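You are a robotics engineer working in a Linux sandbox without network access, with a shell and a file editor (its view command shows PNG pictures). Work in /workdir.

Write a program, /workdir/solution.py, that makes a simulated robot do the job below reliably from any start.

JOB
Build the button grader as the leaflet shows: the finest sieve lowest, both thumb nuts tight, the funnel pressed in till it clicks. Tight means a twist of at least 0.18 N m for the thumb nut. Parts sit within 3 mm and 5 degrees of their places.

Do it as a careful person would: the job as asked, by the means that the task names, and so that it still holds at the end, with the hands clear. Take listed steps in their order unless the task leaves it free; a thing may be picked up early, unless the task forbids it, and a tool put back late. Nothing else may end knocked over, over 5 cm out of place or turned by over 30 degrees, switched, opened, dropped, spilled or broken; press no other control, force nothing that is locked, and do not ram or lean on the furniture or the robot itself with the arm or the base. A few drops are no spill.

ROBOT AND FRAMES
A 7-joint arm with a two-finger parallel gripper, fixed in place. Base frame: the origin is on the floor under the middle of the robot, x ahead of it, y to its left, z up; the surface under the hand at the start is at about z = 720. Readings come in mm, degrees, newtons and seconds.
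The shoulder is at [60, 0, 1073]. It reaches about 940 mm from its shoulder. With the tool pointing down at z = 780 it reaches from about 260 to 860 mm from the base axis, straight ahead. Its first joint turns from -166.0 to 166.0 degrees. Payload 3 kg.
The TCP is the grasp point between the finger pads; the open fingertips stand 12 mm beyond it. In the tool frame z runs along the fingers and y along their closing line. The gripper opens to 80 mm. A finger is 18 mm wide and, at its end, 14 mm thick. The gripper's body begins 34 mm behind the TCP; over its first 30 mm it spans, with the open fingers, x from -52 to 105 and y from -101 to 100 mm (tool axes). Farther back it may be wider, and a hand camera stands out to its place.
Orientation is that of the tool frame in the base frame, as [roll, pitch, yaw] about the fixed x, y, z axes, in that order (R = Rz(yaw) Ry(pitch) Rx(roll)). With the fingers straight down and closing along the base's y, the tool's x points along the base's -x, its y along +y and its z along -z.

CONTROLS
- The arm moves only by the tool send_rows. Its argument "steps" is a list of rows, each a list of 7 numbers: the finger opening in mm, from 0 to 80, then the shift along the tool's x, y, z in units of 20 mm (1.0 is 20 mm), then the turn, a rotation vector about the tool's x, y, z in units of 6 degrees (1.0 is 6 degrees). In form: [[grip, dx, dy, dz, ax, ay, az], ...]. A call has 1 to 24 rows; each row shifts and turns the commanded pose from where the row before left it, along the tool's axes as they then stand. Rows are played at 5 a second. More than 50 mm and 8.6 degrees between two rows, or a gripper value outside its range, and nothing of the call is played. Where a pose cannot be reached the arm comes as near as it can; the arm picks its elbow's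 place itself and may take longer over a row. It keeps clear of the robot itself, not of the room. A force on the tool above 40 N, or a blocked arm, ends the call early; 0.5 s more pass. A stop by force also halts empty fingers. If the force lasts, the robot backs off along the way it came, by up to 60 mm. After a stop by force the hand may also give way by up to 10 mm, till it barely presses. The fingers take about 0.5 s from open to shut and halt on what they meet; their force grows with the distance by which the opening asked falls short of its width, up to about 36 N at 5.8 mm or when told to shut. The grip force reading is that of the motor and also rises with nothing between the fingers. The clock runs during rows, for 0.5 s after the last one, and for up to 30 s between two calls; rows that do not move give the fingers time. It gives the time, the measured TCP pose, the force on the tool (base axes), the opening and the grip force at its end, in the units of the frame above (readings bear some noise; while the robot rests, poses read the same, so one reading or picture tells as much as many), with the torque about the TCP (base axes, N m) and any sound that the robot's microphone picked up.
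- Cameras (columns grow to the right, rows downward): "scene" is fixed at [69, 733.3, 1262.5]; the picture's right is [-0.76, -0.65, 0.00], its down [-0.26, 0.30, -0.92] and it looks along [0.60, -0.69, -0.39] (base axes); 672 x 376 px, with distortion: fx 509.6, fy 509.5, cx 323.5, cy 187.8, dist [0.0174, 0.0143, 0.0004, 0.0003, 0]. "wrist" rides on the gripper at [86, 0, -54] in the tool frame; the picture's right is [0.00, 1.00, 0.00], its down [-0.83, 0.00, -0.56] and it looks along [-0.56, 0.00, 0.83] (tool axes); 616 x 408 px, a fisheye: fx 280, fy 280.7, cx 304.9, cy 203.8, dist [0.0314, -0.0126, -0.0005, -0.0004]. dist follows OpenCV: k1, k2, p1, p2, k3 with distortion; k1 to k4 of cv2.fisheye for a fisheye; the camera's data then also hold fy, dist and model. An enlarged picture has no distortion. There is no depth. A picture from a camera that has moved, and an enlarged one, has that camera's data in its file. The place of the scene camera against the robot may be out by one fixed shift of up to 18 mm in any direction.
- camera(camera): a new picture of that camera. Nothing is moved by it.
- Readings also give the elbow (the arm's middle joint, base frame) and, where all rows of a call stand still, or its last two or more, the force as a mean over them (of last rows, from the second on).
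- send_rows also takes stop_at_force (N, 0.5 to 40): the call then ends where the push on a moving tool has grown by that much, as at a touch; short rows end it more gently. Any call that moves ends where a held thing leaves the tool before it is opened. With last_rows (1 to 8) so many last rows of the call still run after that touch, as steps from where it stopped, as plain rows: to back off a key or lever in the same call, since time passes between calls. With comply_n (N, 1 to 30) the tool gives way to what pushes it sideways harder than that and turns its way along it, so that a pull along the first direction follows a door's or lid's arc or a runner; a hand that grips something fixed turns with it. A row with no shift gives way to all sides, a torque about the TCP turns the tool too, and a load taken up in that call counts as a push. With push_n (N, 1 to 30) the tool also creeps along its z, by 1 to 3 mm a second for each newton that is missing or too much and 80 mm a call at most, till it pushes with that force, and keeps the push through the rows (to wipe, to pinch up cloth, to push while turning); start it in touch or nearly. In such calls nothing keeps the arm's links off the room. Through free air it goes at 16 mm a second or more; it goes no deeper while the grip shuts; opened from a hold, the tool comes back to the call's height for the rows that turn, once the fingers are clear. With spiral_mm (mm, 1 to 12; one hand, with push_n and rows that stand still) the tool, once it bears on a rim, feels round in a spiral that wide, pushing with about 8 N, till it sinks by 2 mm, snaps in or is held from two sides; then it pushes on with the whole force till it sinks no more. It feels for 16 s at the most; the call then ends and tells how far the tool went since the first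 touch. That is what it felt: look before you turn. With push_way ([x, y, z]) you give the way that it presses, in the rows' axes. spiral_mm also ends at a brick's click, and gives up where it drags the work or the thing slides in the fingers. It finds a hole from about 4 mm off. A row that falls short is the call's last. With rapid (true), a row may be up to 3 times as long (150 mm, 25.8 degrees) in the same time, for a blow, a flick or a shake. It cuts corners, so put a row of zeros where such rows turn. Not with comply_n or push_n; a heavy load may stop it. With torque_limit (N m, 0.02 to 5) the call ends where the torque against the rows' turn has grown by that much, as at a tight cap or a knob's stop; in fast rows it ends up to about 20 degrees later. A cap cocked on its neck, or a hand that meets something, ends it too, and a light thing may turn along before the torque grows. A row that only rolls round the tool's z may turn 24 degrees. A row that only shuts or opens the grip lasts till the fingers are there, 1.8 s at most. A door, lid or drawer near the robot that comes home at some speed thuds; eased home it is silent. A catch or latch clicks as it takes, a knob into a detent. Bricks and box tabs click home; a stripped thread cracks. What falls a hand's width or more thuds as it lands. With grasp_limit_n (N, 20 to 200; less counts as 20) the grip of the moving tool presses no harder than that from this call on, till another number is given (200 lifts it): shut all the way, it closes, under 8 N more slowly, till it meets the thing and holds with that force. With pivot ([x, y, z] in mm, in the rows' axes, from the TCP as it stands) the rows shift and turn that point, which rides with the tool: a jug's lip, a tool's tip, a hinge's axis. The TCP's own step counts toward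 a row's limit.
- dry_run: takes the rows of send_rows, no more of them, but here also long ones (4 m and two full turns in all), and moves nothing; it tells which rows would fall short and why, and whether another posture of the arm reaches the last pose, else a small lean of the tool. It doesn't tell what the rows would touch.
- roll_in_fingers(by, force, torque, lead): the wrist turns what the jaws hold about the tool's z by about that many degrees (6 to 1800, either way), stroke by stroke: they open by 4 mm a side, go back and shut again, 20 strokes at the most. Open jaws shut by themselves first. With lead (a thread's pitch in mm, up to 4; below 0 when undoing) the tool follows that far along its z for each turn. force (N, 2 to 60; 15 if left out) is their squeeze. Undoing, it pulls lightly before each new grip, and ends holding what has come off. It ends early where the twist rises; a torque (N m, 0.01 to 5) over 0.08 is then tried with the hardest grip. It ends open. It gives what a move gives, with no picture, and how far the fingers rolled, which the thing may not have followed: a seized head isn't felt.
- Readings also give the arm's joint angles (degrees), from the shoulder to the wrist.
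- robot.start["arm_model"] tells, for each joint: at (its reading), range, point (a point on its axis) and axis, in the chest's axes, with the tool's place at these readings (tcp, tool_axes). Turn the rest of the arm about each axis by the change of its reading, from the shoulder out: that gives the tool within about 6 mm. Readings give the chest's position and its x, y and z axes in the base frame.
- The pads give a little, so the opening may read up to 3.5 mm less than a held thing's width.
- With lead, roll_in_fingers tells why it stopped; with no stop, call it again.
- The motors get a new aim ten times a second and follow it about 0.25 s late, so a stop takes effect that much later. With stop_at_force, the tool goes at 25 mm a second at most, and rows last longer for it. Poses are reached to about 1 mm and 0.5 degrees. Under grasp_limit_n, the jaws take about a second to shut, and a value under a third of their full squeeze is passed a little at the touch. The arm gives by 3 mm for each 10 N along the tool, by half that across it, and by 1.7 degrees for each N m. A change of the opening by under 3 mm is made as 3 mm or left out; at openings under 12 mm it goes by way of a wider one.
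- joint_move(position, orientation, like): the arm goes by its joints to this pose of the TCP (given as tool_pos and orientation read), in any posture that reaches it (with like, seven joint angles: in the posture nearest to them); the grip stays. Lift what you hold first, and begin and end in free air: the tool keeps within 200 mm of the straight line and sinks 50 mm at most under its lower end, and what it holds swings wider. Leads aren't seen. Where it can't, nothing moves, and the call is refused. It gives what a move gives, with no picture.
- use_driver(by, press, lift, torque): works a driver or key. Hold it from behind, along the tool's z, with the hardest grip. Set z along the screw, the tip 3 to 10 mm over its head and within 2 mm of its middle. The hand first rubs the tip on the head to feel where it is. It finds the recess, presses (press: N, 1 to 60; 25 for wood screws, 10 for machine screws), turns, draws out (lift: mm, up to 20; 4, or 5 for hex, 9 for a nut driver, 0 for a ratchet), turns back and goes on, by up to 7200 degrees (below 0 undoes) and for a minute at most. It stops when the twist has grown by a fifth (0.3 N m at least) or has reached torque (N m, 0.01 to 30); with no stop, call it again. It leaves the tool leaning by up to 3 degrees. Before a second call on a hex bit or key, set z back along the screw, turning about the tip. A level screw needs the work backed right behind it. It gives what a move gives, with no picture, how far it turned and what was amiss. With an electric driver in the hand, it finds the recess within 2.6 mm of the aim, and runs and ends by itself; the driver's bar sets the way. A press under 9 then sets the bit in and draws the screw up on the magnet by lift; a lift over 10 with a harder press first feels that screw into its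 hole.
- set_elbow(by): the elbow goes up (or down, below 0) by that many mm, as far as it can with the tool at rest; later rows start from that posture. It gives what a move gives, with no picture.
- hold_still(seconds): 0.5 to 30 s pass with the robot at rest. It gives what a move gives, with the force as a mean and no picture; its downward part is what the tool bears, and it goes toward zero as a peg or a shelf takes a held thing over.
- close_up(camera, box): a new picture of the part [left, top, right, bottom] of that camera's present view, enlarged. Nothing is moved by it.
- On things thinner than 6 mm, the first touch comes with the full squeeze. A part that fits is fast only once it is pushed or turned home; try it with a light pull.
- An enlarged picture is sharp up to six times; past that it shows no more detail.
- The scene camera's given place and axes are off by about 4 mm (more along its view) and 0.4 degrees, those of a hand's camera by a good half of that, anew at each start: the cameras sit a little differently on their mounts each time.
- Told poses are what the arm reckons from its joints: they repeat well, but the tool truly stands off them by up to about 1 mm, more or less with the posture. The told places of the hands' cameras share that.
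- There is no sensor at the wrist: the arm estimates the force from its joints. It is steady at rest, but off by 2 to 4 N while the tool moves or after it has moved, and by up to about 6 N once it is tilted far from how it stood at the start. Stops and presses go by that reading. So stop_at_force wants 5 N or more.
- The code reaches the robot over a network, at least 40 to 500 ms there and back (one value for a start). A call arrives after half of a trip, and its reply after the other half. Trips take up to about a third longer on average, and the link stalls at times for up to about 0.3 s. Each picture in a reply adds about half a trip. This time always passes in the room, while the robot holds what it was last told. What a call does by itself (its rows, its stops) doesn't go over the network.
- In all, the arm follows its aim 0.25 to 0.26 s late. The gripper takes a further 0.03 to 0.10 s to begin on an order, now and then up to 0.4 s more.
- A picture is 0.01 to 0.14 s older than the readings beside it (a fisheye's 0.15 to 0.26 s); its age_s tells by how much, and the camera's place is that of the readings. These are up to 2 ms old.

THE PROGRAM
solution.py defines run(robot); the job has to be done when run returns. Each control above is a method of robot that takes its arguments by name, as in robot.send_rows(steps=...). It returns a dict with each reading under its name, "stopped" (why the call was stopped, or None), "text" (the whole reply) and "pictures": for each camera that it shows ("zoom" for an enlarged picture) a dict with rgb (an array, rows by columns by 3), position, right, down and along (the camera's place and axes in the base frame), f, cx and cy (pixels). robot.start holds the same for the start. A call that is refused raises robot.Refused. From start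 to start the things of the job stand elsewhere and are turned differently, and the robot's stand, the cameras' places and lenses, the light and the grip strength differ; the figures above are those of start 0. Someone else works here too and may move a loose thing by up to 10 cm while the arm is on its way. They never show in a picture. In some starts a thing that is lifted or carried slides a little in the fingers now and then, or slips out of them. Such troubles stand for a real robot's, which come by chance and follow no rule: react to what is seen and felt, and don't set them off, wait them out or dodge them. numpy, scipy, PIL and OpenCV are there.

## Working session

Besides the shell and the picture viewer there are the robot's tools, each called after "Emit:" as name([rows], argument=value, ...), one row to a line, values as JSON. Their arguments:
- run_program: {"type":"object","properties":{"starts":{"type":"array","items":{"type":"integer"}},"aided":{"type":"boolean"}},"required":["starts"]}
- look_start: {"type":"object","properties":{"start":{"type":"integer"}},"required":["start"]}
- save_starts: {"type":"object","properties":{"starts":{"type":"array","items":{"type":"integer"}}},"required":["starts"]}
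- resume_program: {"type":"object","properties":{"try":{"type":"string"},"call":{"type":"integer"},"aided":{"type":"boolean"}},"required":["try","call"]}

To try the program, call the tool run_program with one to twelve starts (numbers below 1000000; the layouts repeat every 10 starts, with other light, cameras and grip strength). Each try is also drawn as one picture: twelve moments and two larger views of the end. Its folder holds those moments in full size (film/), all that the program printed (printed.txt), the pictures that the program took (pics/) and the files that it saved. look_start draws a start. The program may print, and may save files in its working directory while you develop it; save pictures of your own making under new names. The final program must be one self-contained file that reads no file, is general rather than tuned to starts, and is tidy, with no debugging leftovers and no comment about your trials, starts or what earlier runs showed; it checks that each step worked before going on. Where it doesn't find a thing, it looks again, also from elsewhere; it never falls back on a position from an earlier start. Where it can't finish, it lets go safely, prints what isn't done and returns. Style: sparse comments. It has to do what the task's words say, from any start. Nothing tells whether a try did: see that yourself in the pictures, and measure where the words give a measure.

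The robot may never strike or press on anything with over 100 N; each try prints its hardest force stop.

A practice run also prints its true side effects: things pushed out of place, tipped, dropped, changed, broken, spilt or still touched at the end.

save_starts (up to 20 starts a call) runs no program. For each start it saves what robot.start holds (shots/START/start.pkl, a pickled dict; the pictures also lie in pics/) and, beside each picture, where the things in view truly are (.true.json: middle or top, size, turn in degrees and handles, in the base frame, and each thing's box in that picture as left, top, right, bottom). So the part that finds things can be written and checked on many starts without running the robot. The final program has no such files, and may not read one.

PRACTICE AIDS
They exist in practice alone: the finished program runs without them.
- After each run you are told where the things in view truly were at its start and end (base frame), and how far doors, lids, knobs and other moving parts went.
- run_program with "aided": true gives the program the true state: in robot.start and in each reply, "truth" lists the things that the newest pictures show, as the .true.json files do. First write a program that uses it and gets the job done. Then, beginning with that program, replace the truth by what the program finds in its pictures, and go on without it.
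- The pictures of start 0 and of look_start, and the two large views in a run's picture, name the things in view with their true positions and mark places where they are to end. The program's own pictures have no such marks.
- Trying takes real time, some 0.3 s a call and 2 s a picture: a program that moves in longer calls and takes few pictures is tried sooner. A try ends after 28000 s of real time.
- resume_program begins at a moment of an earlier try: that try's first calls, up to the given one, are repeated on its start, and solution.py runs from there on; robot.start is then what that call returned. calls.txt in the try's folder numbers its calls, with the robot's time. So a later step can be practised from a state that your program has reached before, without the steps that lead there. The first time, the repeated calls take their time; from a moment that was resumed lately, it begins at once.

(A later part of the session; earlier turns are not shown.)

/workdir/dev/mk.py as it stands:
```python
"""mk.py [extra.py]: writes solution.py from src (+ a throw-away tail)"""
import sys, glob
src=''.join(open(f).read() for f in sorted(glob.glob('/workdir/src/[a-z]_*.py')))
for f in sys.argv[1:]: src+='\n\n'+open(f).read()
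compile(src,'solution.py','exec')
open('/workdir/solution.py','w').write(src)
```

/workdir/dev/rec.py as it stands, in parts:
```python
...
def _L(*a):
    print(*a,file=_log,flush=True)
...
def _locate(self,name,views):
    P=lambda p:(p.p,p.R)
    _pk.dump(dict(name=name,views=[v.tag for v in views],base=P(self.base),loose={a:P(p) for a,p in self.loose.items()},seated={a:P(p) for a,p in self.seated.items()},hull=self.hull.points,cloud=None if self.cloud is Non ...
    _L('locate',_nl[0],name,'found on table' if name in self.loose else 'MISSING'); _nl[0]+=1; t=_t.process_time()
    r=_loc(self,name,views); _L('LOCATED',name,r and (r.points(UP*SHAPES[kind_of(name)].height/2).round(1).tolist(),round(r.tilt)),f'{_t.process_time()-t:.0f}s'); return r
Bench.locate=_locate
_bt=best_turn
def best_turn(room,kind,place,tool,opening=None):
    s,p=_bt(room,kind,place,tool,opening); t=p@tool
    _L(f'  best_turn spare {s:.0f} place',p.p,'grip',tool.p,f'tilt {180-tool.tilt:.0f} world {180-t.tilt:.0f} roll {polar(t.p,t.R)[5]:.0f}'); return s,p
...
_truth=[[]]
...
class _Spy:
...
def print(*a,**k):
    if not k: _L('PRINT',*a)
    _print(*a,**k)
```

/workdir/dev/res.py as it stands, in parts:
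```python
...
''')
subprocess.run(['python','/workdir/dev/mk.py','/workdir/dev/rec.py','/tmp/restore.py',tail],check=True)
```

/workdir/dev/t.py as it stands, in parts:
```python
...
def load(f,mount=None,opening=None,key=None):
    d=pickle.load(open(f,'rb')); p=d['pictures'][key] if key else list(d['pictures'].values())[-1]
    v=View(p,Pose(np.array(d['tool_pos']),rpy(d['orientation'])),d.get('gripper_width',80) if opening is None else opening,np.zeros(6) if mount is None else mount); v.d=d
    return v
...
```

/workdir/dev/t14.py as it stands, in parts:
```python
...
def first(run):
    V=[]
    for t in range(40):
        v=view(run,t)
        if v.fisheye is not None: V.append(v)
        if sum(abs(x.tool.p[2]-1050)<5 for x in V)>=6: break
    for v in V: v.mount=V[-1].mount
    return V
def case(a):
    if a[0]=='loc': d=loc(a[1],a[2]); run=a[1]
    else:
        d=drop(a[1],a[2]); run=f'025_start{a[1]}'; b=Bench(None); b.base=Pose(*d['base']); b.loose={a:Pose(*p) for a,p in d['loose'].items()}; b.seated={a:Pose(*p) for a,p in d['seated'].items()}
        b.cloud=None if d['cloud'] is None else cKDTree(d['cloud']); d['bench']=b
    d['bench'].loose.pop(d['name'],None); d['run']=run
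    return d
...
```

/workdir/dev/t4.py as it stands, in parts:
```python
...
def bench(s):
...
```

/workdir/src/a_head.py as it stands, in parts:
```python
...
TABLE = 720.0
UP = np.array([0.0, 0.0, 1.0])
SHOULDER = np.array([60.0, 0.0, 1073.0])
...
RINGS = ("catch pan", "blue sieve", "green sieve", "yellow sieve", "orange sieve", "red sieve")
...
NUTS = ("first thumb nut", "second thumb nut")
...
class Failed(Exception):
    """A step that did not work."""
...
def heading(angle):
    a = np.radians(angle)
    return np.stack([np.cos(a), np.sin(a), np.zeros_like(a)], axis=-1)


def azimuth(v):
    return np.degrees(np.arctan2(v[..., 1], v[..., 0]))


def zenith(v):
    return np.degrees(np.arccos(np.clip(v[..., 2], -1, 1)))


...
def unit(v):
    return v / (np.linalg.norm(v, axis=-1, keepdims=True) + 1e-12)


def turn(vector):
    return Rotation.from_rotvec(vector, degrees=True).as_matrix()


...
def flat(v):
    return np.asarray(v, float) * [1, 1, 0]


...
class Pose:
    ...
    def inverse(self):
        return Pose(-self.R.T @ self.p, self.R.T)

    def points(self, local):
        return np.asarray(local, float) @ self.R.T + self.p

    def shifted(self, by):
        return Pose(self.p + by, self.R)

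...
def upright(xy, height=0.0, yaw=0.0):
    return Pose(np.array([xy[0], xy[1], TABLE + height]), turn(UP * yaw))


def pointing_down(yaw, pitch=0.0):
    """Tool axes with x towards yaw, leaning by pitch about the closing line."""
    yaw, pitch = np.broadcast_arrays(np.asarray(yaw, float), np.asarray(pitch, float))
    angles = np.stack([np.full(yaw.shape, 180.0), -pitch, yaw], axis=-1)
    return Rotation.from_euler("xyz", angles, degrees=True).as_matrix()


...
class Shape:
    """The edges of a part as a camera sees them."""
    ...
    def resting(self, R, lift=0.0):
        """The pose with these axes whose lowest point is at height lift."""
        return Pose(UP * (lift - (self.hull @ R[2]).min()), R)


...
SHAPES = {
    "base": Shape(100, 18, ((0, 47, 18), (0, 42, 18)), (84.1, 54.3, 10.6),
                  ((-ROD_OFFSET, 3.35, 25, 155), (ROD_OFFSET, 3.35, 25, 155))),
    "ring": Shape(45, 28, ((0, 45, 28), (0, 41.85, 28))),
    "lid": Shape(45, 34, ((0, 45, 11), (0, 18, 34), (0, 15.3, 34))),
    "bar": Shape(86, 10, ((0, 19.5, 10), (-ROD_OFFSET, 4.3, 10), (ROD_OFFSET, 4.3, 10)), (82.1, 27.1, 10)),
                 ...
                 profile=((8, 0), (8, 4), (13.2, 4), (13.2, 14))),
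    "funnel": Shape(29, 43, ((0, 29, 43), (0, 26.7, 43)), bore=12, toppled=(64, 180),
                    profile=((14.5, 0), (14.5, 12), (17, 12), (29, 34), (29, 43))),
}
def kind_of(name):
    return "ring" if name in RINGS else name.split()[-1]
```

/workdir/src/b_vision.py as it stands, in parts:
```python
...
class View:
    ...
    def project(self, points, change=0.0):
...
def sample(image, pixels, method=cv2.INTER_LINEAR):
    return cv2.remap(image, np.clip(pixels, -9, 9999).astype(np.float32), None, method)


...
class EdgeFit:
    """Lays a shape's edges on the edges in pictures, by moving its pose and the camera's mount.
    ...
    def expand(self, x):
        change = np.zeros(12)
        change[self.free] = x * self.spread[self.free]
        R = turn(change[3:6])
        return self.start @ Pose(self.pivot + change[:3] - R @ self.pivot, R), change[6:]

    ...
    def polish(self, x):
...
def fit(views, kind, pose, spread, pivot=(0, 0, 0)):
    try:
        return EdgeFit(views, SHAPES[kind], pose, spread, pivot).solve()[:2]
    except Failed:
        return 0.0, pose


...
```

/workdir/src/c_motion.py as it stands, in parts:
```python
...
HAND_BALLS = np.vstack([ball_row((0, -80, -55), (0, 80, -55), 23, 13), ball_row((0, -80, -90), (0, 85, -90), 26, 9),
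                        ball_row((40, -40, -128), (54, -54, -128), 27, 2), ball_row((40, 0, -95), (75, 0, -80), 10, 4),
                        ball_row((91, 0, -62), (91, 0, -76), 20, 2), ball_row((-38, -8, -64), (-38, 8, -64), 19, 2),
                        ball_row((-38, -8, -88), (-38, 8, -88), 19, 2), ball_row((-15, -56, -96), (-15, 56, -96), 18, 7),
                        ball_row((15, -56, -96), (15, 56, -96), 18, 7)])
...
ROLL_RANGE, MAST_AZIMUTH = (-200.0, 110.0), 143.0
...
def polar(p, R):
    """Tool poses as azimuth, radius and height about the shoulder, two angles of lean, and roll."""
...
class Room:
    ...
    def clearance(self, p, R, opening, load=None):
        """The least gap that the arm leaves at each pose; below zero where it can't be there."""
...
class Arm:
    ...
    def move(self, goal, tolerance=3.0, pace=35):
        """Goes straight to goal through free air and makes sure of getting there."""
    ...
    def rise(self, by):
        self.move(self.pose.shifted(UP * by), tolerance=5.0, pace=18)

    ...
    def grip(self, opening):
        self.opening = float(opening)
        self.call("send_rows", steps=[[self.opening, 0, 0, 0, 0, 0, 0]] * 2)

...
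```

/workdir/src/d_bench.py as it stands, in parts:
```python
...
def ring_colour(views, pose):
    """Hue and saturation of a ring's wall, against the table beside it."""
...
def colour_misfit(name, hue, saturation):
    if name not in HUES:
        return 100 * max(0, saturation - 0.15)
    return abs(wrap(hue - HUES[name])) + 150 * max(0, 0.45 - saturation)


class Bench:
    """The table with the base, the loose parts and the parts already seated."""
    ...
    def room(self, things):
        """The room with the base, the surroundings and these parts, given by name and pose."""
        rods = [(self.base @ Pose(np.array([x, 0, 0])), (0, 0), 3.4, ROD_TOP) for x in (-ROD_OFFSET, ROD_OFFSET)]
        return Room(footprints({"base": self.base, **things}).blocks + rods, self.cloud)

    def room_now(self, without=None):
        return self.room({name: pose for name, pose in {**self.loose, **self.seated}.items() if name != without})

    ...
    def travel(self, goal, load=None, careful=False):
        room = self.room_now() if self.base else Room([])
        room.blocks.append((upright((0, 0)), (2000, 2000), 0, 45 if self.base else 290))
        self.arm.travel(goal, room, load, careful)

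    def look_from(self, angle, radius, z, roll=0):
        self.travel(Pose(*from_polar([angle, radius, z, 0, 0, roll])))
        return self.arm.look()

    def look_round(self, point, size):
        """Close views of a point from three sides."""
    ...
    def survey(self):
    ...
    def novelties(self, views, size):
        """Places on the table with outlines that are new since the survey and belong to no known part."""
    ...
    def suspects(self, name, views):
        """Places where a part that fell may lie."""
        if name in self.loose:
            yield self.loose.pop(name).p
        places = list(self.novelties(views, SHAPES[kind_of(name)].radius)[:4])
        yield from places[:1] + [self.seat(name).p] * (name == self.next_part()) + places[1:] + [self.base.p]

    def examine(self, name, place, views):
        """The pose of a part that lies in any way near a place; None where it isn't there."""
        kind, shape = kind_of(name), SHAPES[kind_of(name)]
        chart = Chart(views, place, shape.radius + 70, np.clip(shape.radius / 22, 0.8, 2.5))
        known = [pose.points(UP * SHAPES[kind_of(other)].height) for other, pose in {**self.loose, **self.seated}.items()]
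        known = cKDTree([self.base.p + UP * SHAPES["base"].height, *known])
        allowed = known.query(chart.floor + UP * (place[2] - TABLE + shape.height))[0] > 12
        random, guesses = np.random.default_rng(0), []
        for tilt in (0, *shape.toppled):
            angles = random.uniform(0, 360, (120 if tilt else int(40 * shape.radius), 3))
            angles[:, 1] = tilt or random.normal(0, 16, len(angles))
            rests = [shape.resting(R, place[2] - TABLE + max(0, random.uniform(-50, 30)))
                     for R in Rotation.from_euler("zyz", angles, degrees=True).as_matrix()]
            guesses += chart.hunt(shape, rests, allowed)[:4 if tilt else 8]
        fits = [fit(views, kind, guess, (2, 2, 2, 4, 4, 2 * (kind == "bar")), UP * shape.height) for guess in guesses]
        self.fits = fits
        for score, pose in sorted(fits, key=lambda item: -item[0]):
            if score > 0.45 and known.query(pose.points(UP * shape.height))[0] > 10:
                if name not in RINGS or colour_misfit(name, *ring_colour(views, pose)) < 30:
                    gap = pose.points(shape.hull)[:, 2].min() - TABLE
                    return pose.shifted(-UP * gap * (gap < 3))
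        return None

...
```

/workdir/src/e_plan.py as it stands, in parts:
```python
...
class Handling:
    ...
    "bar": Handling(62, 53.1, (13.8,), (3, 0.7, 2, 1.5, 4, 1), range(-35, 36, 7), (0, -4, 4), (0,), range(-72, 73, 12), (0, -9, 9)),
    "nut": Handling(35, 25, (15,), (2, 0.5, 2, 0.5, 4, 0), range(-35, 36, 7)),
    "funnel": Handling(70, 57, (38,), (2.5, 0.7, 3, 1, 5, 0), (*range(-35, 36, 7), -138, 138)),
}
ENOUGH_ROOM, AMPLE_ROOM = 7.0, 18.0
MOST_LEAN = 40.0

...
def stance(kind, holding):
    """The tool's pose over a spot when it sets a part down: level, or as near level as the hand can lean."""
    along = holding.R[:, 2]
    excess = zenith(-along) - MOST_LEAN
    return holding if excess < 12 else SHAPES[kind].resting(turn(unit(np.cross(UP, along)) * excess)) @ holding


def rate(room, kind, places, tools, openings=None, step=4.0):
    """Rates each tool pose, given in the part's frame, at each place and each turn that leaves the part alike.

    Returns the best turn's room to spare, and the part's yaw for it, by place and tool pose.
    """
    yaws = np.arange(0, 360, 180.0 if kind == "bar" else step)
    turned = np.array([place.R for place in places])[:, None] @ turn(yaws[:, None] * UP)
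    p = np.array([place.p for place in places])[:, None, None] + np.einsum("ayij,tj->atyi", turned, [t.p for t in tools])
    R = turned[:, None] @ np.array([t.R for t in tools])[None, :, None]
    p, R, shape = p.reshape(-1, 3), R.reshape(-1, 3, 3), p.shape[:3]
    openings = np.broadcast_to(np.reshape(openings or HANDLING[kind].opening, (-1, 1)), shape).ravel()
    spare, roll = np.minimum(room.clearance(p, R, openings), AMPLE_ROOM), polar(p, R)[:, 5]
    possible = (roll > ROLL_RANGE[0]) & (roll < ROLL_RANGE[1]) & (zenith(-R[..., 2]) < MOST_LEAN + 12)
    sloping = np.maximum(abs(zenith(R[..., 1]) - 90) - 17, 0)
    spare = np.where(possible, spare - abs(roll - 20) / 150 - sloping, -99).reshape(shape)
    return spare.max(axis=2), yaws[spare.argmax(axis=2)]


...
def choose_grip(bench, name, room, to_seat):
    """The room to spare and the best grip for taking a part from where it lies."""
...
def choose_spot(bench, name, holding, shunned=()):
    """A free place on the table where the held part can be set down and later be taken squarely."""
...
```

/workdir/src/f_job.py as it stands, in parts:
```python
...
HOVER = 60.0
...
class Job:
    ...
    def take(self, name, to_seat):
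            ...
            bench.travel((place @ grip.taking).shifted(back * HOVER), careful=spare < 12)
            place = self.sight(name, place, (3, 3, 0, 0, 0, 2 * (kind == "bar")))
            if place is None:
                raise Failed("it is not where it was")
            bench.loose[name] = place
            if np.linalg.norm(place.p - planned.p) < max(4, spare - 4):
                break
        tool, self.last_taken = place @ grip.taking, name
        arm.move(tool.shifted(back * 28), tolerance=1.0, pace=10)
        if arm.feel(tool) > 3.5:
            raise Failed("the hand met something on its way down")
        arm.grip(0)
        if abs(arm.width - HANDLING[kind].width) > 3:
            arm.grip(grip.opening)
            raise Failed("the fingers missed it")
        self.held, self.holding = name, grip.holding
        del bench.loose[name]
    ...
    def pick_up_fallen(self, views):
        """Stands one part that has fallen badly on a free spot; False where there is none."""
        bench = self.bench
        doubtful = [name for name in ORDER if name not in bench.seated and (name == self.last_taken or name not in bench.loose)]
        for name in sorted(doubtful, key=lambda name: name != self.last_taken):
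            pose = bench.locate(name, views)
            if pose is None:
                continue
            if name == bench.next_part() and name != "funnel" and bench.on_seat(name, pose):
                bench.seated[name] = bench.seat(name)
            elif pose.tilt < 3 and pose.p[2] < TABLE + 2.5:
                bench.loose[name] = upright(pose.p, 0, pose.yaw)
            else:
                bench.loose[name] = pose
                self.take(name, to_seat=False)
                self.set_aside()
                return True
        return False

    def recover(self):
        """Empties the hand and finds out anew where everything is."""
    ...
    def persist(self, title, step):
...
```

```bash
cd /workdir && cat > dev/t16.py <<'EOF'
import sys,time; sys.path.insert(0,'/workdir/dev')
from t14 import *
C={'funnel':[(42,7),(43,4),(48,4),(50,7),(40,2),(45,7)],'nut':[(42,5),(50,6),(44,4)]}
def work(kind):
    sh=SHAPES[kind]; D=[]
    for a in C[kind]:
        d=case(('drop',*a)); t=d['t']; c=np.array(t['centre']); V=[v for v in d['V'] if v.fisheye is None and sample(v.open,v.project(c)[None,None])[0,0]>.9]
        F=[]
        for az in ([0] if t['tilt']>170 else range(0,360,15)):
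            R=turn(UP*az)@turn([0,t['tilt'],0]); F.append(fit(V,kind,Pose(c-R@(UP*sh.height/2),R),(1,1,1,4,4,0),UP*sh.height/2))
        D.append((V,max(F,key=lambda f:f[0])[1],c))
    def make(x):
        if kind=='funnel': return Shape(29,43,sh.circles,bore=x[0],profile=((x[1],0),(x[1],x[2]),(x[3],x[2]),(29,x[4]),(29,43)))
        return Shape(13.5,14,sh.circles,bore=x[0],profile=((x[1],0),(x[1],x[2]),(x[3],x[2]),(x[3],14)))
    def val(x,show=False):
        out=[]
        for V,p,c in D:
            e=EdgeFit(V,make(x),p,(1,1,1,2,2,0),UP*sh.height/2); s,y=e.polish(np.zeros(5)); s,y=e.polish(y); out.append(s)
            if show: print(kind,round(s,2),e.expand(y)[0].points(UP*sh.height/2)-c)
        return np.mean(out)
    x=np.array([12,14.5,12,17,34.] if kind=='funnel' else [3.1,8,4,13.2]); best=val(x,True)
    for step in (1,0.5,0.5,0.25):
        for i in range(len(x)):
            for k in (-2,-1,1,2):
                y=x.copy(); y[i]+=k*step; v=val(y)
                if v>best: best,z=v,y
            x=locals().get('z',x)
    print(kind,x.round(2).tolist(),best); val(x,True)
with Pool(2) as P: P.map(work,C)
EOF
time python dev/t16.py
```

```text
funnel 0.66 [0.  0.4 0.3]
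funnel 0.67 [ 0.   0.1 -0. ]
funnel 0.63 [ 0.2 -0.1  1.1]
funnel 0.62 [ 0.  -0.9  0.5]
funnel 0.55 [-0.6 -0.7  1.5]
funnel 0.57 [-0.4  0.3  3.3]
funnel [11.75, 14.5, 13.0, 18.0, 31.0] 0.7182322784541818
funnel 0.68 [0.  0.5 0.3]
funnel 0.74 [ 0.   0.1 -0. ]
funnel 0.7 [ 0.2 -0.1  1.1]
funnel 0.78 [-0.1 -0.9  0.5]
funnel 0.72 [-0.6 -0.7  1.6]
funnel 0.69 [-0.4  0.4  0.7]
nut 0.71 [-0.2  0.1  0.3]
nut 0.41 [ 0.9 -0.  -0.1]
nut 0.56 [-0.2 -0.   0.5]
nut [3.35, 8.0, 4.0, 13.2] 0.560209926071502
nut 0.71 [-0.2  0.1  0.3]
nut 0.41 [ 0.9 -0.  -0.1]
nut 0.56 [-0.2 -0.   0.5]
real	2m21.385s
user	3m46.300s
sys	0m3.341s
```

```bash
cd /workdir && python - <<'EOF'
def sub(f,a,b,n=1):
    s=open(f).read(); assert s.count(a)>=1,(f,a); open(f,'w').write(s.replace(a,b,n))
sub('src/a_head.py','bore=12, toppled','bore=11.8, toppled')
sub('src/a_head.py','((14.5, 0), (14.5, 12), (17, 12), (29, 34), (29, 43))','((14.5, 0), (14.5, 13), (18, 13), (29, 31), (29, 43))')
s=open('src/d_bench.py').read()
i=s.index('        fits = [fit(views, kind, guess, (2, 2, 2, 4, 4')
s=s[:i]+'''        found = [(0.0, None)]
        for guess in guesses:
            score, pose = fit(views, kind, guess, (2, 2, 2, 4, 4, 2 * (kind == "bar")), UP * shape.height)
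            gap = pose.points(shape.hull)[:, 2].min() - TABLE
            if score > 0.38 and known.query(pose.points(UP * shape.height))[0] > 10:
                if name not in RINGS or colour_misfit(name, *ring_colour(views, pose)) < 30:
                    found.append((score + 0.05 * min(0, gap + 1), pose.shifted(-UP * gap * (gap < 3))))
        return max(found, key=lambda item: item[0])

    def locate(self, name, views):
        """The pose of a part however it lies, measured from close by; None where it isn't found."""
        found = [(0.0, None)]
        for place in self.suspects(name, views):
            found.append(self.examine(name, place, self.look_round(place + UP * 15, 2 * SHAPES[kind_of(name)].radius + 90)))
            if found[-1][0] > 0.5:
                break
        return max(found, key=lambda item: item[0])[1]
'''
s=s.replace('''"""The pose of a part that lies in any way near a place; None where it isn't there."""''','''"""The best score and pose for a part that lies in any way near a place."""''')
open('src/d_bench.py','w').write(s)

sub('src/e_plan.py','''Handling(35, 25, (15,), (2, 0.5, 2, 0.5, 4, 0), range(-35, 36, 7))''','''Handling(35, 25, (15, 10), (2, 0.5, 2, 0.5, 4, 0), (*range(-49, 50, 7), -131, 131))''')
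sub('src/e_plan.py','''(*range(-35, 36, 7), -138, 138)''','''(*range(-49, 50, 7), -138, 138)''')
sub('src/e_plan.py','''ENOUGH_ROOM, AMPLE_ROOM = 7.0, 18.0\nMOST_LEAN = 40.0''','''ENOUGH_ROOM, AMPLE_ROOM = 7.0, 18.0\nMOST_LEAN = 52.0''')
s=open('src/e_plan.py').read()
i=s.index('    along = holding.R[:, 2]'); j=s.index('def rate(')
s=s[:i]+'''    along = holding.R[:, 2]
    for lean in np.arange(MOST_LEAN - 6, 15, -2):
        tool = SHAPES[kind].resting(turn(unit(np.cross(UP, along)) * max(0, zenith(-along) - lean))) @ holding
        if (tool.points(HAND_BALLS[:, :3])[:, 2] - HAND_BALLS[:, 3]).min() > 4:
            break
    return tool


'''+s[j:]
i=s.index('    spare, roll = np.minimum('); j=s.index('    return spare.max(axis=2)')
s=s[:i]+'''    roll, lean, slope = polar(p, R)[:, 5], zenith(-R[..., 2]), abs(zenith(R[..., 1]) - 90)
    # Beyond the kit the room is little known, so a hand that must lean is best leant towards the robot.
    astray = np.sin(np.radians(lean)) - (R[..., 2] * unit(flat(p - SHOULDER))).sum(axis=-1)
    ease = AMPLE_ROOM - 0.25 * np.maximum(lean - 20, 0) - 3 * astray - np.maximum(slope - 17, 0)
    spare = np.minimum(room.clearance(p, R, openings), ease) - abs(roll - 20) / 150
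    spare = np.where((roll > ROLL_RANGE[0]) & (roll < ROLL_RANGE[1]) & (lean < MOST_LEAN), spare, -99).reshape(shape)
'''+s[j:]
open('src/e_plan.py','w').write(s)

sub('src/f_job.py','''        arm.move(tool.shifted(back * 28), tolerance=1.0, pace=10)''','''        arm.move(tool.shifted(back * HOVER), tolerance=1.0, pace=10)''')
sub('src/f_job.py','''            elif pose.tilt < 3 and pose.p[2] < TABLE + 2.5:''','''            elif pose.tilt < max(3, 100 / SHAPES[kind_of(name)].radius) and pose.p[2] < TABLE + 2.5:''')
s=open('dev/rec.py').read()
s=s.replace("mount=self.arm.mount,opening=self.arm.opening),open(f'snap_loc","mount=self.arm.mount,opening=self.arm.opening,first=[v.tag for v in self.first_views]),open(f'snap_loc")
s=s.replace("_bt=best_turn","""_ex=Bench.examine
def _examine(self,name,place,views):
    global fit
    f,fit=fit,_fit
    try: r=_ex(self,name,place,views)
    finally: fit=f
    _L('  examine',place,'v',views[0].tag,f'{r[0]:.2f}',r[1] and (r[1].points(UP*SHAPES[kind_of(name)].height/2),round(r[1].tilt)),'truth',[(t['centre'],t['tilt']) for t in _truth[0] if t['name'] in name]); return r
Bench.examine=_examine
_bt=best_turn""")
open('dev/rec.py','w').write(s)
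EOF
python dev/mk.py && cat > dev/t17.py <<'EOF'
import sys,time; sys.path.insert(0,'/workdir/dev')
from t14 import *
for a in A:
    d=case(a); b=d['bench']; t=d['t']; name=d['name']; kind=kind_of(name); sh=SHAPES[kind]
    b.first_views=first(d['run']); b.first_places={n:Pose(*p) for n,p in pickle.load(open(f"/workdir/runs/{d['run']}/snap_catch.pkl",'rb'))['loose'].items()}
    P=b.novelties(d['V'],sh.radius); c=np.array(t['centre'])
    print(a,name,np.linalg.norm(flat(P-c),axis=1)[:6])
    class FA: pose=Pose(c+UP*100)
    b.arm=FA
    for tilt in ([t['tilt']]+[180]*(kind=='nut')):
      for az in (0,90,180,270)[:1 if tilt==180 else 4]:
        R=turn(UP*az)@turn([0,tilt,0]); r=sh.resting(R); b.loose[name]=Pose(upright(c).p+r.p,R); room=b.room_now(without=name)
        s,g=choose_grip(b,name,room,False); s2,pl=best_turn(room,kind,b.loose[name],g.taking,g.opening); tool=pl@g.taking
        st=stance(kind,g.holding); spot=choose_spot(b,name,st); s3,pl3=best_turn(room,kind,spot,st)
        print(f'    tilt {tilt} az {az} spare {s2:.0f} rel {180-g.holding.tilt:.0f} world {180-tool.tilt:.0f} z {tool.p[2]-TABLE:.0f} polar',polar(tool.p,tool.R)[3:],f'| down lean {180-st.tilt:.0f} residual {(st@g.holding.inverse()).tilt:.0f} spare {s3:.0f}')
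EOF
python dev/t17.py
```

```text
('loc', '026_start61', 0) yellow sieve [ 38.3 266.6]
    tilt 22 az 0 spare 18 rel 30 world 11 z 45 polar [ -2.  -10.4 -23.5] | down lean 30 residual 0 spare 15
    tilt 22 az 90 spare 18 rel 20 world 4 z 42 polar [-3.9  1.3 43.3] | down lean 20 residual 0 spare 17
    tilt 22 az 180 spare 17 rel 0 world 22 z 24 polar [ 13.8 -17.2  11.3] | down lean 0 residual 0 spare 18
    tilt 22 az 270 spare 18 rel 20 world 5 z 35 polar [ 4.9 -2.2 38.7] | down lean 20 residual 0 spare 18
('loc', '026_start64', 9) funnel [3.8]
    tilt 180 az 0 spare 11 rel 138 world 42 z 17 polar [ 39.6 -13.9 109.3] | down lean 40 residual 98 spare 7
('loc', '026_start62', 4) second thumb nut [493.6   8.8 147.8]
    tilt 90 az 0 spare 3 rel 131 world 42 z 18 polar [  -1.6  -41.6 -165.7] | down lean 46 residual 85 spare 10
    tilt 90 az 90 spare -10 rel 131 world 48 z 18 polar [ 37.1 -30.7  90.6] | down lean 46 residual 85 spare 10
    tilt 90 az 180 spare 11 rel 49 world 41 z 18 polar [  -6.7  -40.5 -167.6] | down lean 30 residual 19 spare 7
    tilt 90 az 270 spare -9 rel 49 world 42 z 18 polar [ 39.3 -13.6  97. ] | down lean 30 residual 19 spare 7
    tilt 180 az 0 spare 9 rel 131 world 49 z 16 polar [  -8.1  -48.3 -170.5] | down lean 32 residual 99 spare 7
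('loc', '026_start65', 5) second thumb nut [  6.4 209.2 309.3]
    tilt 90 az 0 spare 9 rel 49 world 41 z 18 polar [14.7 38.3 17.9] | down lean 30 residual 19 spare 7
    tilt 90 az 90 spare 10 rel 49 world 41 z 18 polar [-40.1  10.  -66.9] | down lean 30 residual 19 spare 7
    tilt 90 az 180 spare 11 rel 49 world 41 z 18 polar [ -12.3  -39.1 -159.5] | down lean 30 residual 19 spare 7
    tilt 90 az 270 spare 11 rel 49 world 41 z 18 polar [ 37.7 -17.1 105.3] | down lean 30 residual 19 spare 7
    tilt 180 az 0 spare 9 rel 131 world 49 z 16 polar [  -7.9  -48.4 -170.7] | down lean 32 residual 99 spare 7
('loc', '026_start63', 2) funnel [ 12.8 297.1 353.1]
    tilt 64 az 0 spare 16 rel 49 world 16 z 36 polar [ -9.3  12.8 -16. ] | down lean 42 residual 7 spare 12
    tilt 64 az 90 spare 17 rel 49 world 20 z 35 polar [-11.5 -16.3  81.6] | down lean 46 residual 3 spare 10
    tilt 64 az 180 spare 17 rel 42 world 22 z 35 polar [  6.8 -21.  -22.9] | down lean 42 residual 0 spare 11
    tilt 64 az 270 spare 17 rel 49 world 20 z 35 polar [19.4 -4.8 57.6] | down lean 42 residual 7 spare 12
('loc', '026_start63', 4) funnel [  4.9 322.4]
    tilt 64 az 0 spare 16 rel 49 world 16 z 36 polar [ -8.8  13.2 -13.5] | down lean 42 residual 7 spare 12
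    tilt 64 az 90 spare 17 rel 49 world 20 z 35 polar [-12.3 -15.8  84.2] | down lean 46 residual 3 spare 10
    tilt 64 az 180 spare 17 rel 42 world 22 z 35 polar [  7.1 -20.8 -18.9] | down lean 42 residual 0 spare 11
    tilt 64 az 270 spare 17 rel 49 world 20 z 35 polar [19.2 -5.7 60.1] | down lean 42 residual 7 spare 12
('loc', '026_start63', 7) funnel [ 15.7 228.2 290.8]
    tilt 180 az 0 spare 11 rel 138 world 42 z 17 polar [  -7.9  -41.3 -169.2] | down lean 40 residual 98 spare 7
('loc', '026_start60', 7) funnel [  3.5 349.3 310. ]
    tilt 64 az 0 spare 16 rel 49 world 16 z 36 polar [ -8.2  13.5 -11.1] | down lean 42 residual 7 spare 12
    tilt 64 az 90 spare 17 rel 49 world 20 z 35 polar [-13.  -15.2  87.1] | down lean 46 residual 3 spare 10
    tilt 64 az 180 spare 17 rel 42 world 22 z 35 polar [  6.2 -21.1 -16.4] | down lean 42 residual 0 spare 11
    tilt 64 az 270 spare 17 rel 49 world 20 z 35 polar [19.  -6.4 62.2] | down lean 42 residual 7 spare 12
```

```bash
cd /workdir && python - <<'EOF'
def sub(f,a,b,n=1):
    s=open(f).read(); assert s.count(a)>=1,(f,a); open(f,'w').write(s.replace(a,b,n))
sub('src/e_plan.py','(*range(-49, 50, 7), -131, 131)','(*range(-35, 36, 7), -70, 70, -90, 90, -131, 131)')
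EOF
cat > dev/x_drop3.py <<'EOF'
PLAN=['funnel',NUTS[0],'funnel',NUTS[0],'blue sieve',NUTS[0]]
def run(robot):
    job=Job(_Spy(robot)); arm,bench=job.arm,job.bench
    rng=np.random.default_rng(int(robot.start['pictures']['wrist']['rgb'].astype(int).sum()))
    bench.survey()
    for name in PLAN:
        kind=kind_of(name)
        if kind=='ring': name=str(rng.choice(['blue sieve','sieve lid','clamp bar','yellow sieve'])); kind=kind_of(name)
        try:
            job.persist('take',lambda:job.take(name,False) if name in bench.loose else None)
            if job.held is None: print(name,'not loose'); continue
            if kind in ('nut','funnel'):
                spot=choose_spot(bench,name,job.holding); pl=best_turn(bench.room_now(),kind,spot,job.holding)[1]
                a=azimuth(spot.p-SHOULDER); goal=Pose(spot.p+UP*float(rng.uniform(60,110)),pointing_down(a+180+rng.uniform(-40,40),0)@turn([0,-float(rng.uniform(50,65)),0]))
                if (goal.R[:,2]@heading(a))<0: goal=Pose(goal.p,goal.R@turn([0,115,0]))
                bench.travel(Pose(goal.p+UP*120,pointing_down(a+180))); arm.move(goal.shifted(UP*120),tolerance=8); arm.move(goal,tolerance=8)
            else:
                other=bench.loose[str(rng.choice([n for n in RINGS if n in bench.loose and np.linalg.norm(bench.loose[n].p-bench.base.p)>140]))]
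                spot=upright(other.p+heading(azimuth(other.p-bench.base.p)+rng.choice([-90,90]))*(60 if kind!='bar' else 75),0,0)
                pl=best_turn(bench.room({}),kind,spot,job.holding)[1]; bench.travel((pl@job.holding).shifted(UP*50))
            _L('DROP',name); arm.grip(70 if kind!='ring' else 25); job.held=None; arm.rise(60)
            def check():
                if not check.n: check.n=1; raise Failed('dropped')
                if len(bench.loose)<11: raise Failed('missing')
            check.n=0
            for attempt in range(3):
                try:
                    job.recover()
                    if len(bench.loose)==11: break
                    print(name,'missing after recovery')
                except Failed as e: print(name,e)
            else: return
            bench.look_from(*polar(bench.loose[name].p,pointing_down(0))[:2],1000)
            print(name,'->',bench.loose[name].p.round(),[(t['centre'],t['tilt']) for t in _truth[0] if t['name'] in name])
        except Failed as e:
            print('FAIL',name,e); job.held=None; arm.grip(60); arm.rise(100)
EOF
python dev/mk.py dev/rec.py dev/x_drop3.py
```

```text
(no output)
```

Emit:
run_program(starts=[66,67,68], aided=true)

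```text
start 66: the program ran to its end; ended at 2055 s after 844 calls; force stops 0; side effects: none; picture: runs/027_start66/film.png
truly, at the start (base frame, mm): catch pan middle [484.0, 589.0, 734.0], turned -42.0 degrees; blue sieve middle [478.0, 259.0, 734.0], turned 125.0 degrees; green sieve middle [241.0, 556.0, 734.0], turned -122.0 degrees; yellow sieve middle [866.0, 272.0, 734.0], turned 120.0 degrees; orange sieve middle [380.0, 477.0, 734.0], turned -142.0 degrees; red sieve middle [735.0, 310.0, 734.0], turned 48.0 degrees; sieve lid middle [429.0, 720.0, 737.0], turned 60.0 degrees; clamp bar middle [646.0, 527.0, 725.0], turned -47.0 degrees; thumb nut middle [393.0, 351.0, 727.0], turned 32.0 degrees; thumb nut middle [470.0, 406.0, 727.0], turned 77.0 degrees; funnel middle [757.0, 152.0, 741.0], turned -160.0 degrees
truly, at the end (base frame, mm): catch pan middle [484.0, 589.0, 734.0], turned -42.0 degrees; blue sieve middle [478.0, 259.0, 734.0], turned 125.0 degrees; green sieve middle [241.0, 556.0, 734.0], turned -122.0 degrees; yellow sieve middle [866.0, 272.0, 734.0], turned 120.0 degrees; orange sieve middle [380.0, 477.0, 734.0], turned -142.0 degrees; red sieve middle [735.0, 310.0, 734.0], turned 48.0 degrees; sieve lid middle [429.0, 720.0, 737.0], turned 60.0 degrees; clamp bar middle [646.0, 527.0, 725.0], turned -47.0 degrees; thumb nut middle [393.0, 351.0, 727.0], turned 32.0 degrees; thumb nut middle [623.0, 263.0, 727.0], turned 85.0 degrees; funnel middle [641.0, 124.0, 741.0], turned -175.0 degrees
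truly, parts that move: top chest drawer slides from 0 (shut) to 313 (open) mm: 0 at the start, 0 to 0 on the way, 0 at the end
FAIL funnel the arm fell short
first thumb nut there is no room for the hand
first thumb nut -> [393. 350. 720.] [([393.0, 351.0, 727.0], 0), ([623.0, 263.0, 727.0], 0)]
funnel the hand met something on its way down
funnel the hand met something on its way down
funnel the hand met something on its way down

start 67: the program ran to its end; ended at 848 s after 389 calls; force stops 0; side effects: none; picture: runs/027_start67/film.png
truly, at the start (base frame, mm): catch pan middle [503.0, 466.0, 734.0], turned -38.0 degrees; blue sieve middle [695.0, 193.0, 734.0], turned -56.0 degrees; green sieve middle [341.0, 456.0, 734.0], turned -144.0 degrees; yellow sieve middle [854.0, 175.0, 734.0], turned -48.0 degrees; orange sieve middle [455.0, 264.0, 734.0], turned 108.0 degrees; red sieve middle [772.0, 343.0, 734.0], turned 47.0 degrees; sieve lid middle [439.0, 604.0, 737.0], turned -38.0 degrees; clamp bar middle [654.0, 510.0, 725.0], turned -25.0 degrees; thumb nut middle [582.0, 627.0, 727.0], turned -72.0 degrees; thumb nut middle [560.0, 217.0, 727.0], turned -15.0 degrees; funnel middle [736.0, 87.0, 741.0], turned -133.0 degrees
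truly, at the end (base frame, mm): catch pan middle [503.0, 466.0, 734.0], turned -38.0 degrees; blue sieve middle [695.0, 193.0, 734.0], turned -56.0 degrees; green sieve middle [341.0, 456.0, 734.0], turned -144.0 degrees; yellow sieve middle [854.0, 175.0, 734.0], turned -48.0 degrees; orange sieve middle [455.0, 264.0, 734.0], turned 108.0 degrees; red sieve middle [772.0, 343.0, 734.0], turned 47.0 degrees; sieve lid middle [439.0, 604.0, 737.0], turned -38.0 degrees; clamp bar middle [654.0, 510.0, 725.0], turned -25.0 degrees; thumb nut middle [582.0, 627.0, 727.0], turned -72.0 degrees; thumb nut middle [607.0, 195.0, 727.0], turned -24.0 degrees; funnel middle [762.0, 116.0, 742.0], turned 150.0 degrees
funnel -> [750. 109. 720.] [([749.0, 109.0, 741.0], 0)]
first thumb nut -> [608. 195. 720.] [([582.0, 627.0, 727.0], 0), ([607.0, 195.0, 727.0], 0)]
funnel the arm fell short
funnel the arm fell short
funnel the arm fell short

start 68: the program ran to its end; ended at 831 s after 315 calls; force stops 0; side effects: gr funnel is still touched; picture: runs/027_start68/film.png
truly, at the start (base frame, mm): catch pan middle [119.0, 734.0, 734.0], turned 9.0 degrees; blue sieve middle [265.0, 542.0, 734.0], turned -21.0 degrees; green sieve middle [7.0, 559.0, 734.0], turned -76.0 degrees; yellow sieve middle [633.0, 462.0, 734.0], turned -98.0 degrees; orange sieve middle [138.0, 609.0, 734.0], turned 1.0 degrees; red sieve middle [483.0, 662.0, 734.0], turned -9.0 degrees; sieve lid middle [-9.0, 741.0, 737.0], turned -96.0 degrees; clamp bar middle [298.0, 764.0, 725.0], turned -8.0 degrees; thumb nut middle [100.0, 487.0, 727.0], turned 16.0 degrees; thumb nut middle [384.0, 538.0, 727.0], turned -177.0 degrees; funnel middle [389.0, 384.0, 741.0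], turned 105.0 degrees
truly, at the end (base frame, mm): catch pan middle [119.0, 734.0, 734.0], turned 9.0 degrees; blue sieve middle [265.0, 542.0, 734.0], turned -21.0 degrees; yellow sieve middle [633.0, 462.0, 734.0], turned -98.0 degrees; orange sieve middle [138.0, 609.0, 734.0], turned 1.0 degrees; red sieve middle [483.0, 662.0, 734.0], turned -9.0 degrees; sieve lid middle [-9.0, 741.0, 737.0], turned -96.0 degrees; clamp bar middle [298.0, 764.0, 725.0], turned -8.0 degrees; thumb nut middle [384.0, 538.0, 727.0], turned -177.0 degrees; funnel middle [378.0, 408.0, 801.0], turned -52.0 degrees
funnel it is not where it was
funnel the hand met something on its way down
funnel the hand met something on its way down
```

```bash
cd /workdir; for s in 66 67 68; do echo "== $s"; grep -E "^(DROP|locate|LOCATED|PRINT|take|set_aside|  examine|  best_turn)" runs/027_start$s/log.txt | cut -c1-190 | sed 's/ {.to_seat.: False}//g; s/array//g' | head -60; done
```

```text
== 66
take funnel False 
  best_turn spare 18 place [757.2 149.1 720. ] grip [ 0.  0. 38.] tilt 0 world 0 roll 20
  best_turn spare 18 place [746.2 173.1 720. ] grip [ 0.  0. 38.] tilt 0 world 0 roll 20
PRINT FAIL funnel the arm fell short
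take first thumb nut False 
  best_turn spare 18 place [469.7 406.6 720. ] grip [ 0.  0. 15.] tilt 0 world 0 roll 3
  best_turn spare 18 place [458.2 365.1 720. ] grip [ 0.  0. 15.] tilt 0 world 0 roll 21
DROP first thumb nut
locate 0 first thumb nut found on table
  examine [393.4 350.3 720. ] v 34 0.63 (([393.3, 351.5, 727.2]), 1) truth [([393.0, 351.0, 727.0], 0), ([570.0, 307.0, 727.0], 180)]
LOCATED first thumb nut ([393.3, 351.5, 727.2], 1) 20s
locate 1 second thumb nut MISSING
  examine [518.5 105.2 720. ] v 40 0.00 None truth [([393.0, 351.0, 727.0], 0), ([570.0, 307.0, 727.0], 180)]
  examine [568.  297.2 720. ] v 46 0.53 (([569.9, 308.1, 727.1]), 180) truth [([393.0, 351.0, 727.0], 0), ([570.0, 307.0, 727.0], 180)]
LOCATED second thumb nut ([569.9, 308.1, 727.1], 180) 60s
take second thumb nut
  best_turn spare 8 place [569.8 308.1 734.1] grip [ 5.3 -0.  -1.6] tilt 131 world 49 roll 82
set_aside 
  best_turn spare 7 place [626.2 269.1 720. ] grip [ 0.7 -0.  20.6] tilt 32 world 32 roll -9
locate 2 second thumb nut MISSING
  examine [518.5 105.2 720. ] v 66 0.00 None truth [([393.0, 351.0, 727.0], 0), ([629.0, 273.0, 733.0], 90)]
  examine [628.  271.7 720. ] v 72 0.49 (([629.9, 273.9, 733.3]), 87) truth [([393.0, 351.0, 727.0], 0), ([629.0, 273.0, 733.0], 90)]
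  examine [473.5 411.2 720. ] v 78 0.49 (([400.9, 452.2, 752.2]), 83) truth [([393.0, 351.0, 727.0], 0), ([629.0, 273.0, 733.0], 90)]
  examine [555.2 428.4 720. ] v 84 0.00 None truth [([393.0, 351.0, 727.0], 0), ([629.0, 273.0, 733.0], 90)]
LOCATED second thumb nut ([400.9, 452.2, 752.2], 83) 108s
take second thumb nut
  best_turn spare -5 place [396.6 457.7 751.4] grip [-6.6 -0.  15.6] tilt 70 world 13 roll -76
PRINT first thumb nut there is no room for the hand
locate 3 second thumb nut MISSING
  examine [517.1 106.7 720. ] v 106 0.00 None truth [([393.0, 351.0, 727.0], 0), ([629.0, 273.0, 733.0], 90)]
  examine [628.1 271.7 720. ] v 112 0.46 (([629.6, 273.9, 733.2]), 90) truth [([393.0, 351.0, 727.0], 0), ([629.0, 273.0, 733.0], 90)]
  examine [475.1 409.7 720. ] v 118 0.00 None truth [([393.0, 351.0, 727.0], 0), ([629.0, 273.0, 733.0], 90)]
  examine [555.3 428.4 720. ] v 124 0.00 None truth [([393.0, 351.0, 727.0], 0), ([629.0, 273.0, 733.0], 90)]
LOCATED second thumb nut ([629.6, 273.9, 733.2], 90) 104s
take second thumb nut
  best_turn spare 17 place [623.8 270.  733.2] grip [ 7. -0.  7.] tilt 90 world 7 roll -8
set_aside 
  best_turn spare 10 place [626.2 269.1 720. ] grip [-2.6 -0.  18.9] tilt 30 world 30 roll -9
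locate 4 second thumb nut found on table
  examine [624.7 264.  720. ] v 144 0.68 (([623.6, 264.4, 727.1]), 1) truth [([393.0, 351.0, 727.0], 0), ([623.0, 263.0, 727.0], 0)]
LOCATED second thumb nut ([623.6, 264.4, 727.1], 1) 17s
locate 5 funnel MISSING
  examine [529.1 114.2 720. ] v 150 0.65 (([539.6, 127.6, 742.5]), 64) truth [([539.0, 127.0, 742.0], 64)]
LOCATED funnel ([539.6, 127.6, 742.5], 64) 48s
take funnel
  best_turn spare 17 place [558.4 131.8 733. ] grip [-4.7 -0.  40.9] tilt 42 world 22 roll 3
set_aside 
  best_turn spare 11 place [698.2 173.1 720. ] grip [-4.7 -0.  40.9] tilt 42 world 42 roll -169
locate 6 funnel found on table
  examine [697.2 169.  720. ] v 165 0.67 (([697.1, 172.7, 741.6]), 0) truth [([697.0, 172.0, 741.0], 0)]
LOCATED funnel ([697.1, 172.7, 741.6], 0) 43s
PRINT first thumb nut -> [393. 350. 720.] [([393.0, 351.0, 727.0], 0), ([623.0, 263.0, 727.0], 0)]
take funnel False 
  best_turn spare 18 place [697.3 172.8 720. ] grip [ 0.  0. 38.] tilt 0 world 0 roll 20
  best_turn spare 18 place [698.2 173.1 720. ] grip [ 0.  0. 38.] tilt 0 world 0 roll 19
DROP funnel
locate 7 funnel MISSING
  examine [635.7 123.2 720. ] v 190 0.60 (([641.6, 124.8, 741.6]), 180) truth [([641.0, 124.0, 741.0], 180)]
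LOCATED funnel ([641.6, 124.8, 741.6], 180) 46s
take funnel
== 67
take funnel False 
  best_turn spare 18 place [736.9  83.7 720. ] grip [ 0.  0. 38.] tilt 0 world 0 roll 19
  best_turn spare 18 place [749.9 107.7 720. ] grip [ 0.  0. 38.] tilt 0 world 0 roll 21
DROP funnel
locate 0 funnel MISSING
  examine [735.1  87.3 720. ] v 32 0.65 (([749.6,  95.4, 742.5]), 64) truth [([749.0, 96.0, 742.0], 64)]
LOCATED funnel ([749.6, 95.4, 742.5], 64) 51s
take funnel
  best_turn spare 17 place [767.1 103.6 733. ] grip [-4.7 -0.  40.9] tilt 42 world 22 roll -18
set_aside 
  best_turn spare 11 place [749.9 107.7 720. ] grip [-4.7 -0.  40.9] tilt 42 world 42 roll -169
locate 1 funnel found on table
  examine [750.7 107.2 720. ] v 47 0.66 (([749.5, 109. , 741.6]), 0) truth [([749.0, 109.0, 741.0], 0)]
LOCATED funnel ([749.5, 109.0, 741.6], 0) 38s
PRINT funnel -> [750. 109. 720.] [([749.0, 109.0, 741.0], 0)]
take first thumb nut False 
  best_turn spare 18 place [560.7 217.2 720. ] grip [ 0.  0. 15.] tilt 0 world 0 roll 19
  best_turn spare 18 place [557.9 203.7 720. ] grip [ 0.  0. 15.] tilt 0 world 0 roll 20
DROP first thumb nut
locate 2 first thumb nut found on table
  examine [607.  194.8 720. ] v 67 0.65 (([607.5, 194.9, 727.1]), 1) truth [([582.0, 627.0, 727.0], 0), ([607.0, 195.0, 727.0], 0)]
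LOCATED first thumb nut ([607.5, 194.9, 727.1], 1) 21s
PRINT first thumb nut -> [608. 195. 720.] [([582.0, 627.0, 727.0], 0), ([607.0, 195.0, 727.0], 0)]
take funnel False 
  best_turn spare 18 place [750.7 107.3 720. ] grip [ 0.  0. 38.] tilt 0 world 0 roll 21
  best_turn spare 18 place [749.9 107.7 720. ] grip [ 0.  0. 38.] tilt 0 world 0 roll 21
DROP funnel
locate 3 funnel MISSING
  examine [703.6  89.  720. ] v 92 0.56 (([697.5,  86.9, 741.6]), 180) truth [([697.0, 87.0, 741.0], 180)]
LOCATED funnel ([697.5, 86.9, 741.6], 180) 41s
take funnel
  best_turn spare 11 place [697.5  86.8 763.1] grip [ 4.7 -0.  25.8] tilt 138 world 42 roll -188
set_aside 
  best_turn spare 7 place [749.9 107.7 720. ] grip [-26.2   0.   35.7] tilt 40 world 40 roll 18
PRINT funnel the arm fell short
PRINT funnel the arm fell short
PRINT funnel the arm fell short
== 68
take funnel False 
  best_turn spare 18 place [390.9 381.7 720. ] grip [ 0.  0. 38.] tilt 0 world 0 roll 19
  best_turn spare 18 place [398.9 405.7 720. ] grip [ 0.  0. 38.] tilt 0 world 0 roll 20
DROP funnel
locate 0 funnel MISSING
  examine [362.8 378.7 720. ] v 32 0.59 (([350.8, 375.3, 741.6]), 180) truth [([351.0, 375.0, 741.0], 180)]
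LOCATED funnel ([350.8, 375.3, 741.6], 180) 51s
take funnel
  best_turn spare 11 place [350.8 375.3 763.1] grip [ 4.7 -0.  25.8] tilt 138 world 42 roll -170
set_aside 
  best_turn spare 7 place [350.9 405.7 720. ] grip [-26.2   0.   35.7] tilt 40 world 40 roll 19
locate 1 funnel MISSING
  examine [377.8 392.2 720. ] v 52 0.61 (([365.9, 405.8, 742.5]), 64) truth [([366.0, 406.0, 742.0], 64)]
LOCATED funnel ([365.9, 405.8, 742.5], 64) 57s
take funnel
  best_turn spare 17 place [347.8 399.1 733. ] grip [ 5.3 -0.  40.7] tilt 49 world 17 roll 26
PRINT funnel it is not where it was
locate 2 funnel MISSING
  examine [377.9 392.2 720. ] v 76 0.58 (([366.4, 406.1, 742.5]), 64) truth [([366.0, 406.0, 742.0], 64)]
LOCATED funnel ([366.4, 406.1, 742.5], 64) 53s
take funnel
  best_turn spare 17 place [348.3 399.4 733. ] grip [ 5.3 -0.  40.7] tilt 49 world 17 roll 26
set_aside 
  best_turn spare 12 place [374.9 405.7 720. ] grip [ 0.3 -0.  42.8] tilt 42 world 42 roll 20
PRINT funnel the hand met something on its way down
set_aside 
  best_turn spare 12 place [374.9 405.7 720. ] grip [ 0.3 -0.  42.8] tilt 42 world 42 roll 20
PRINT funnel the hand met something on its way down
```

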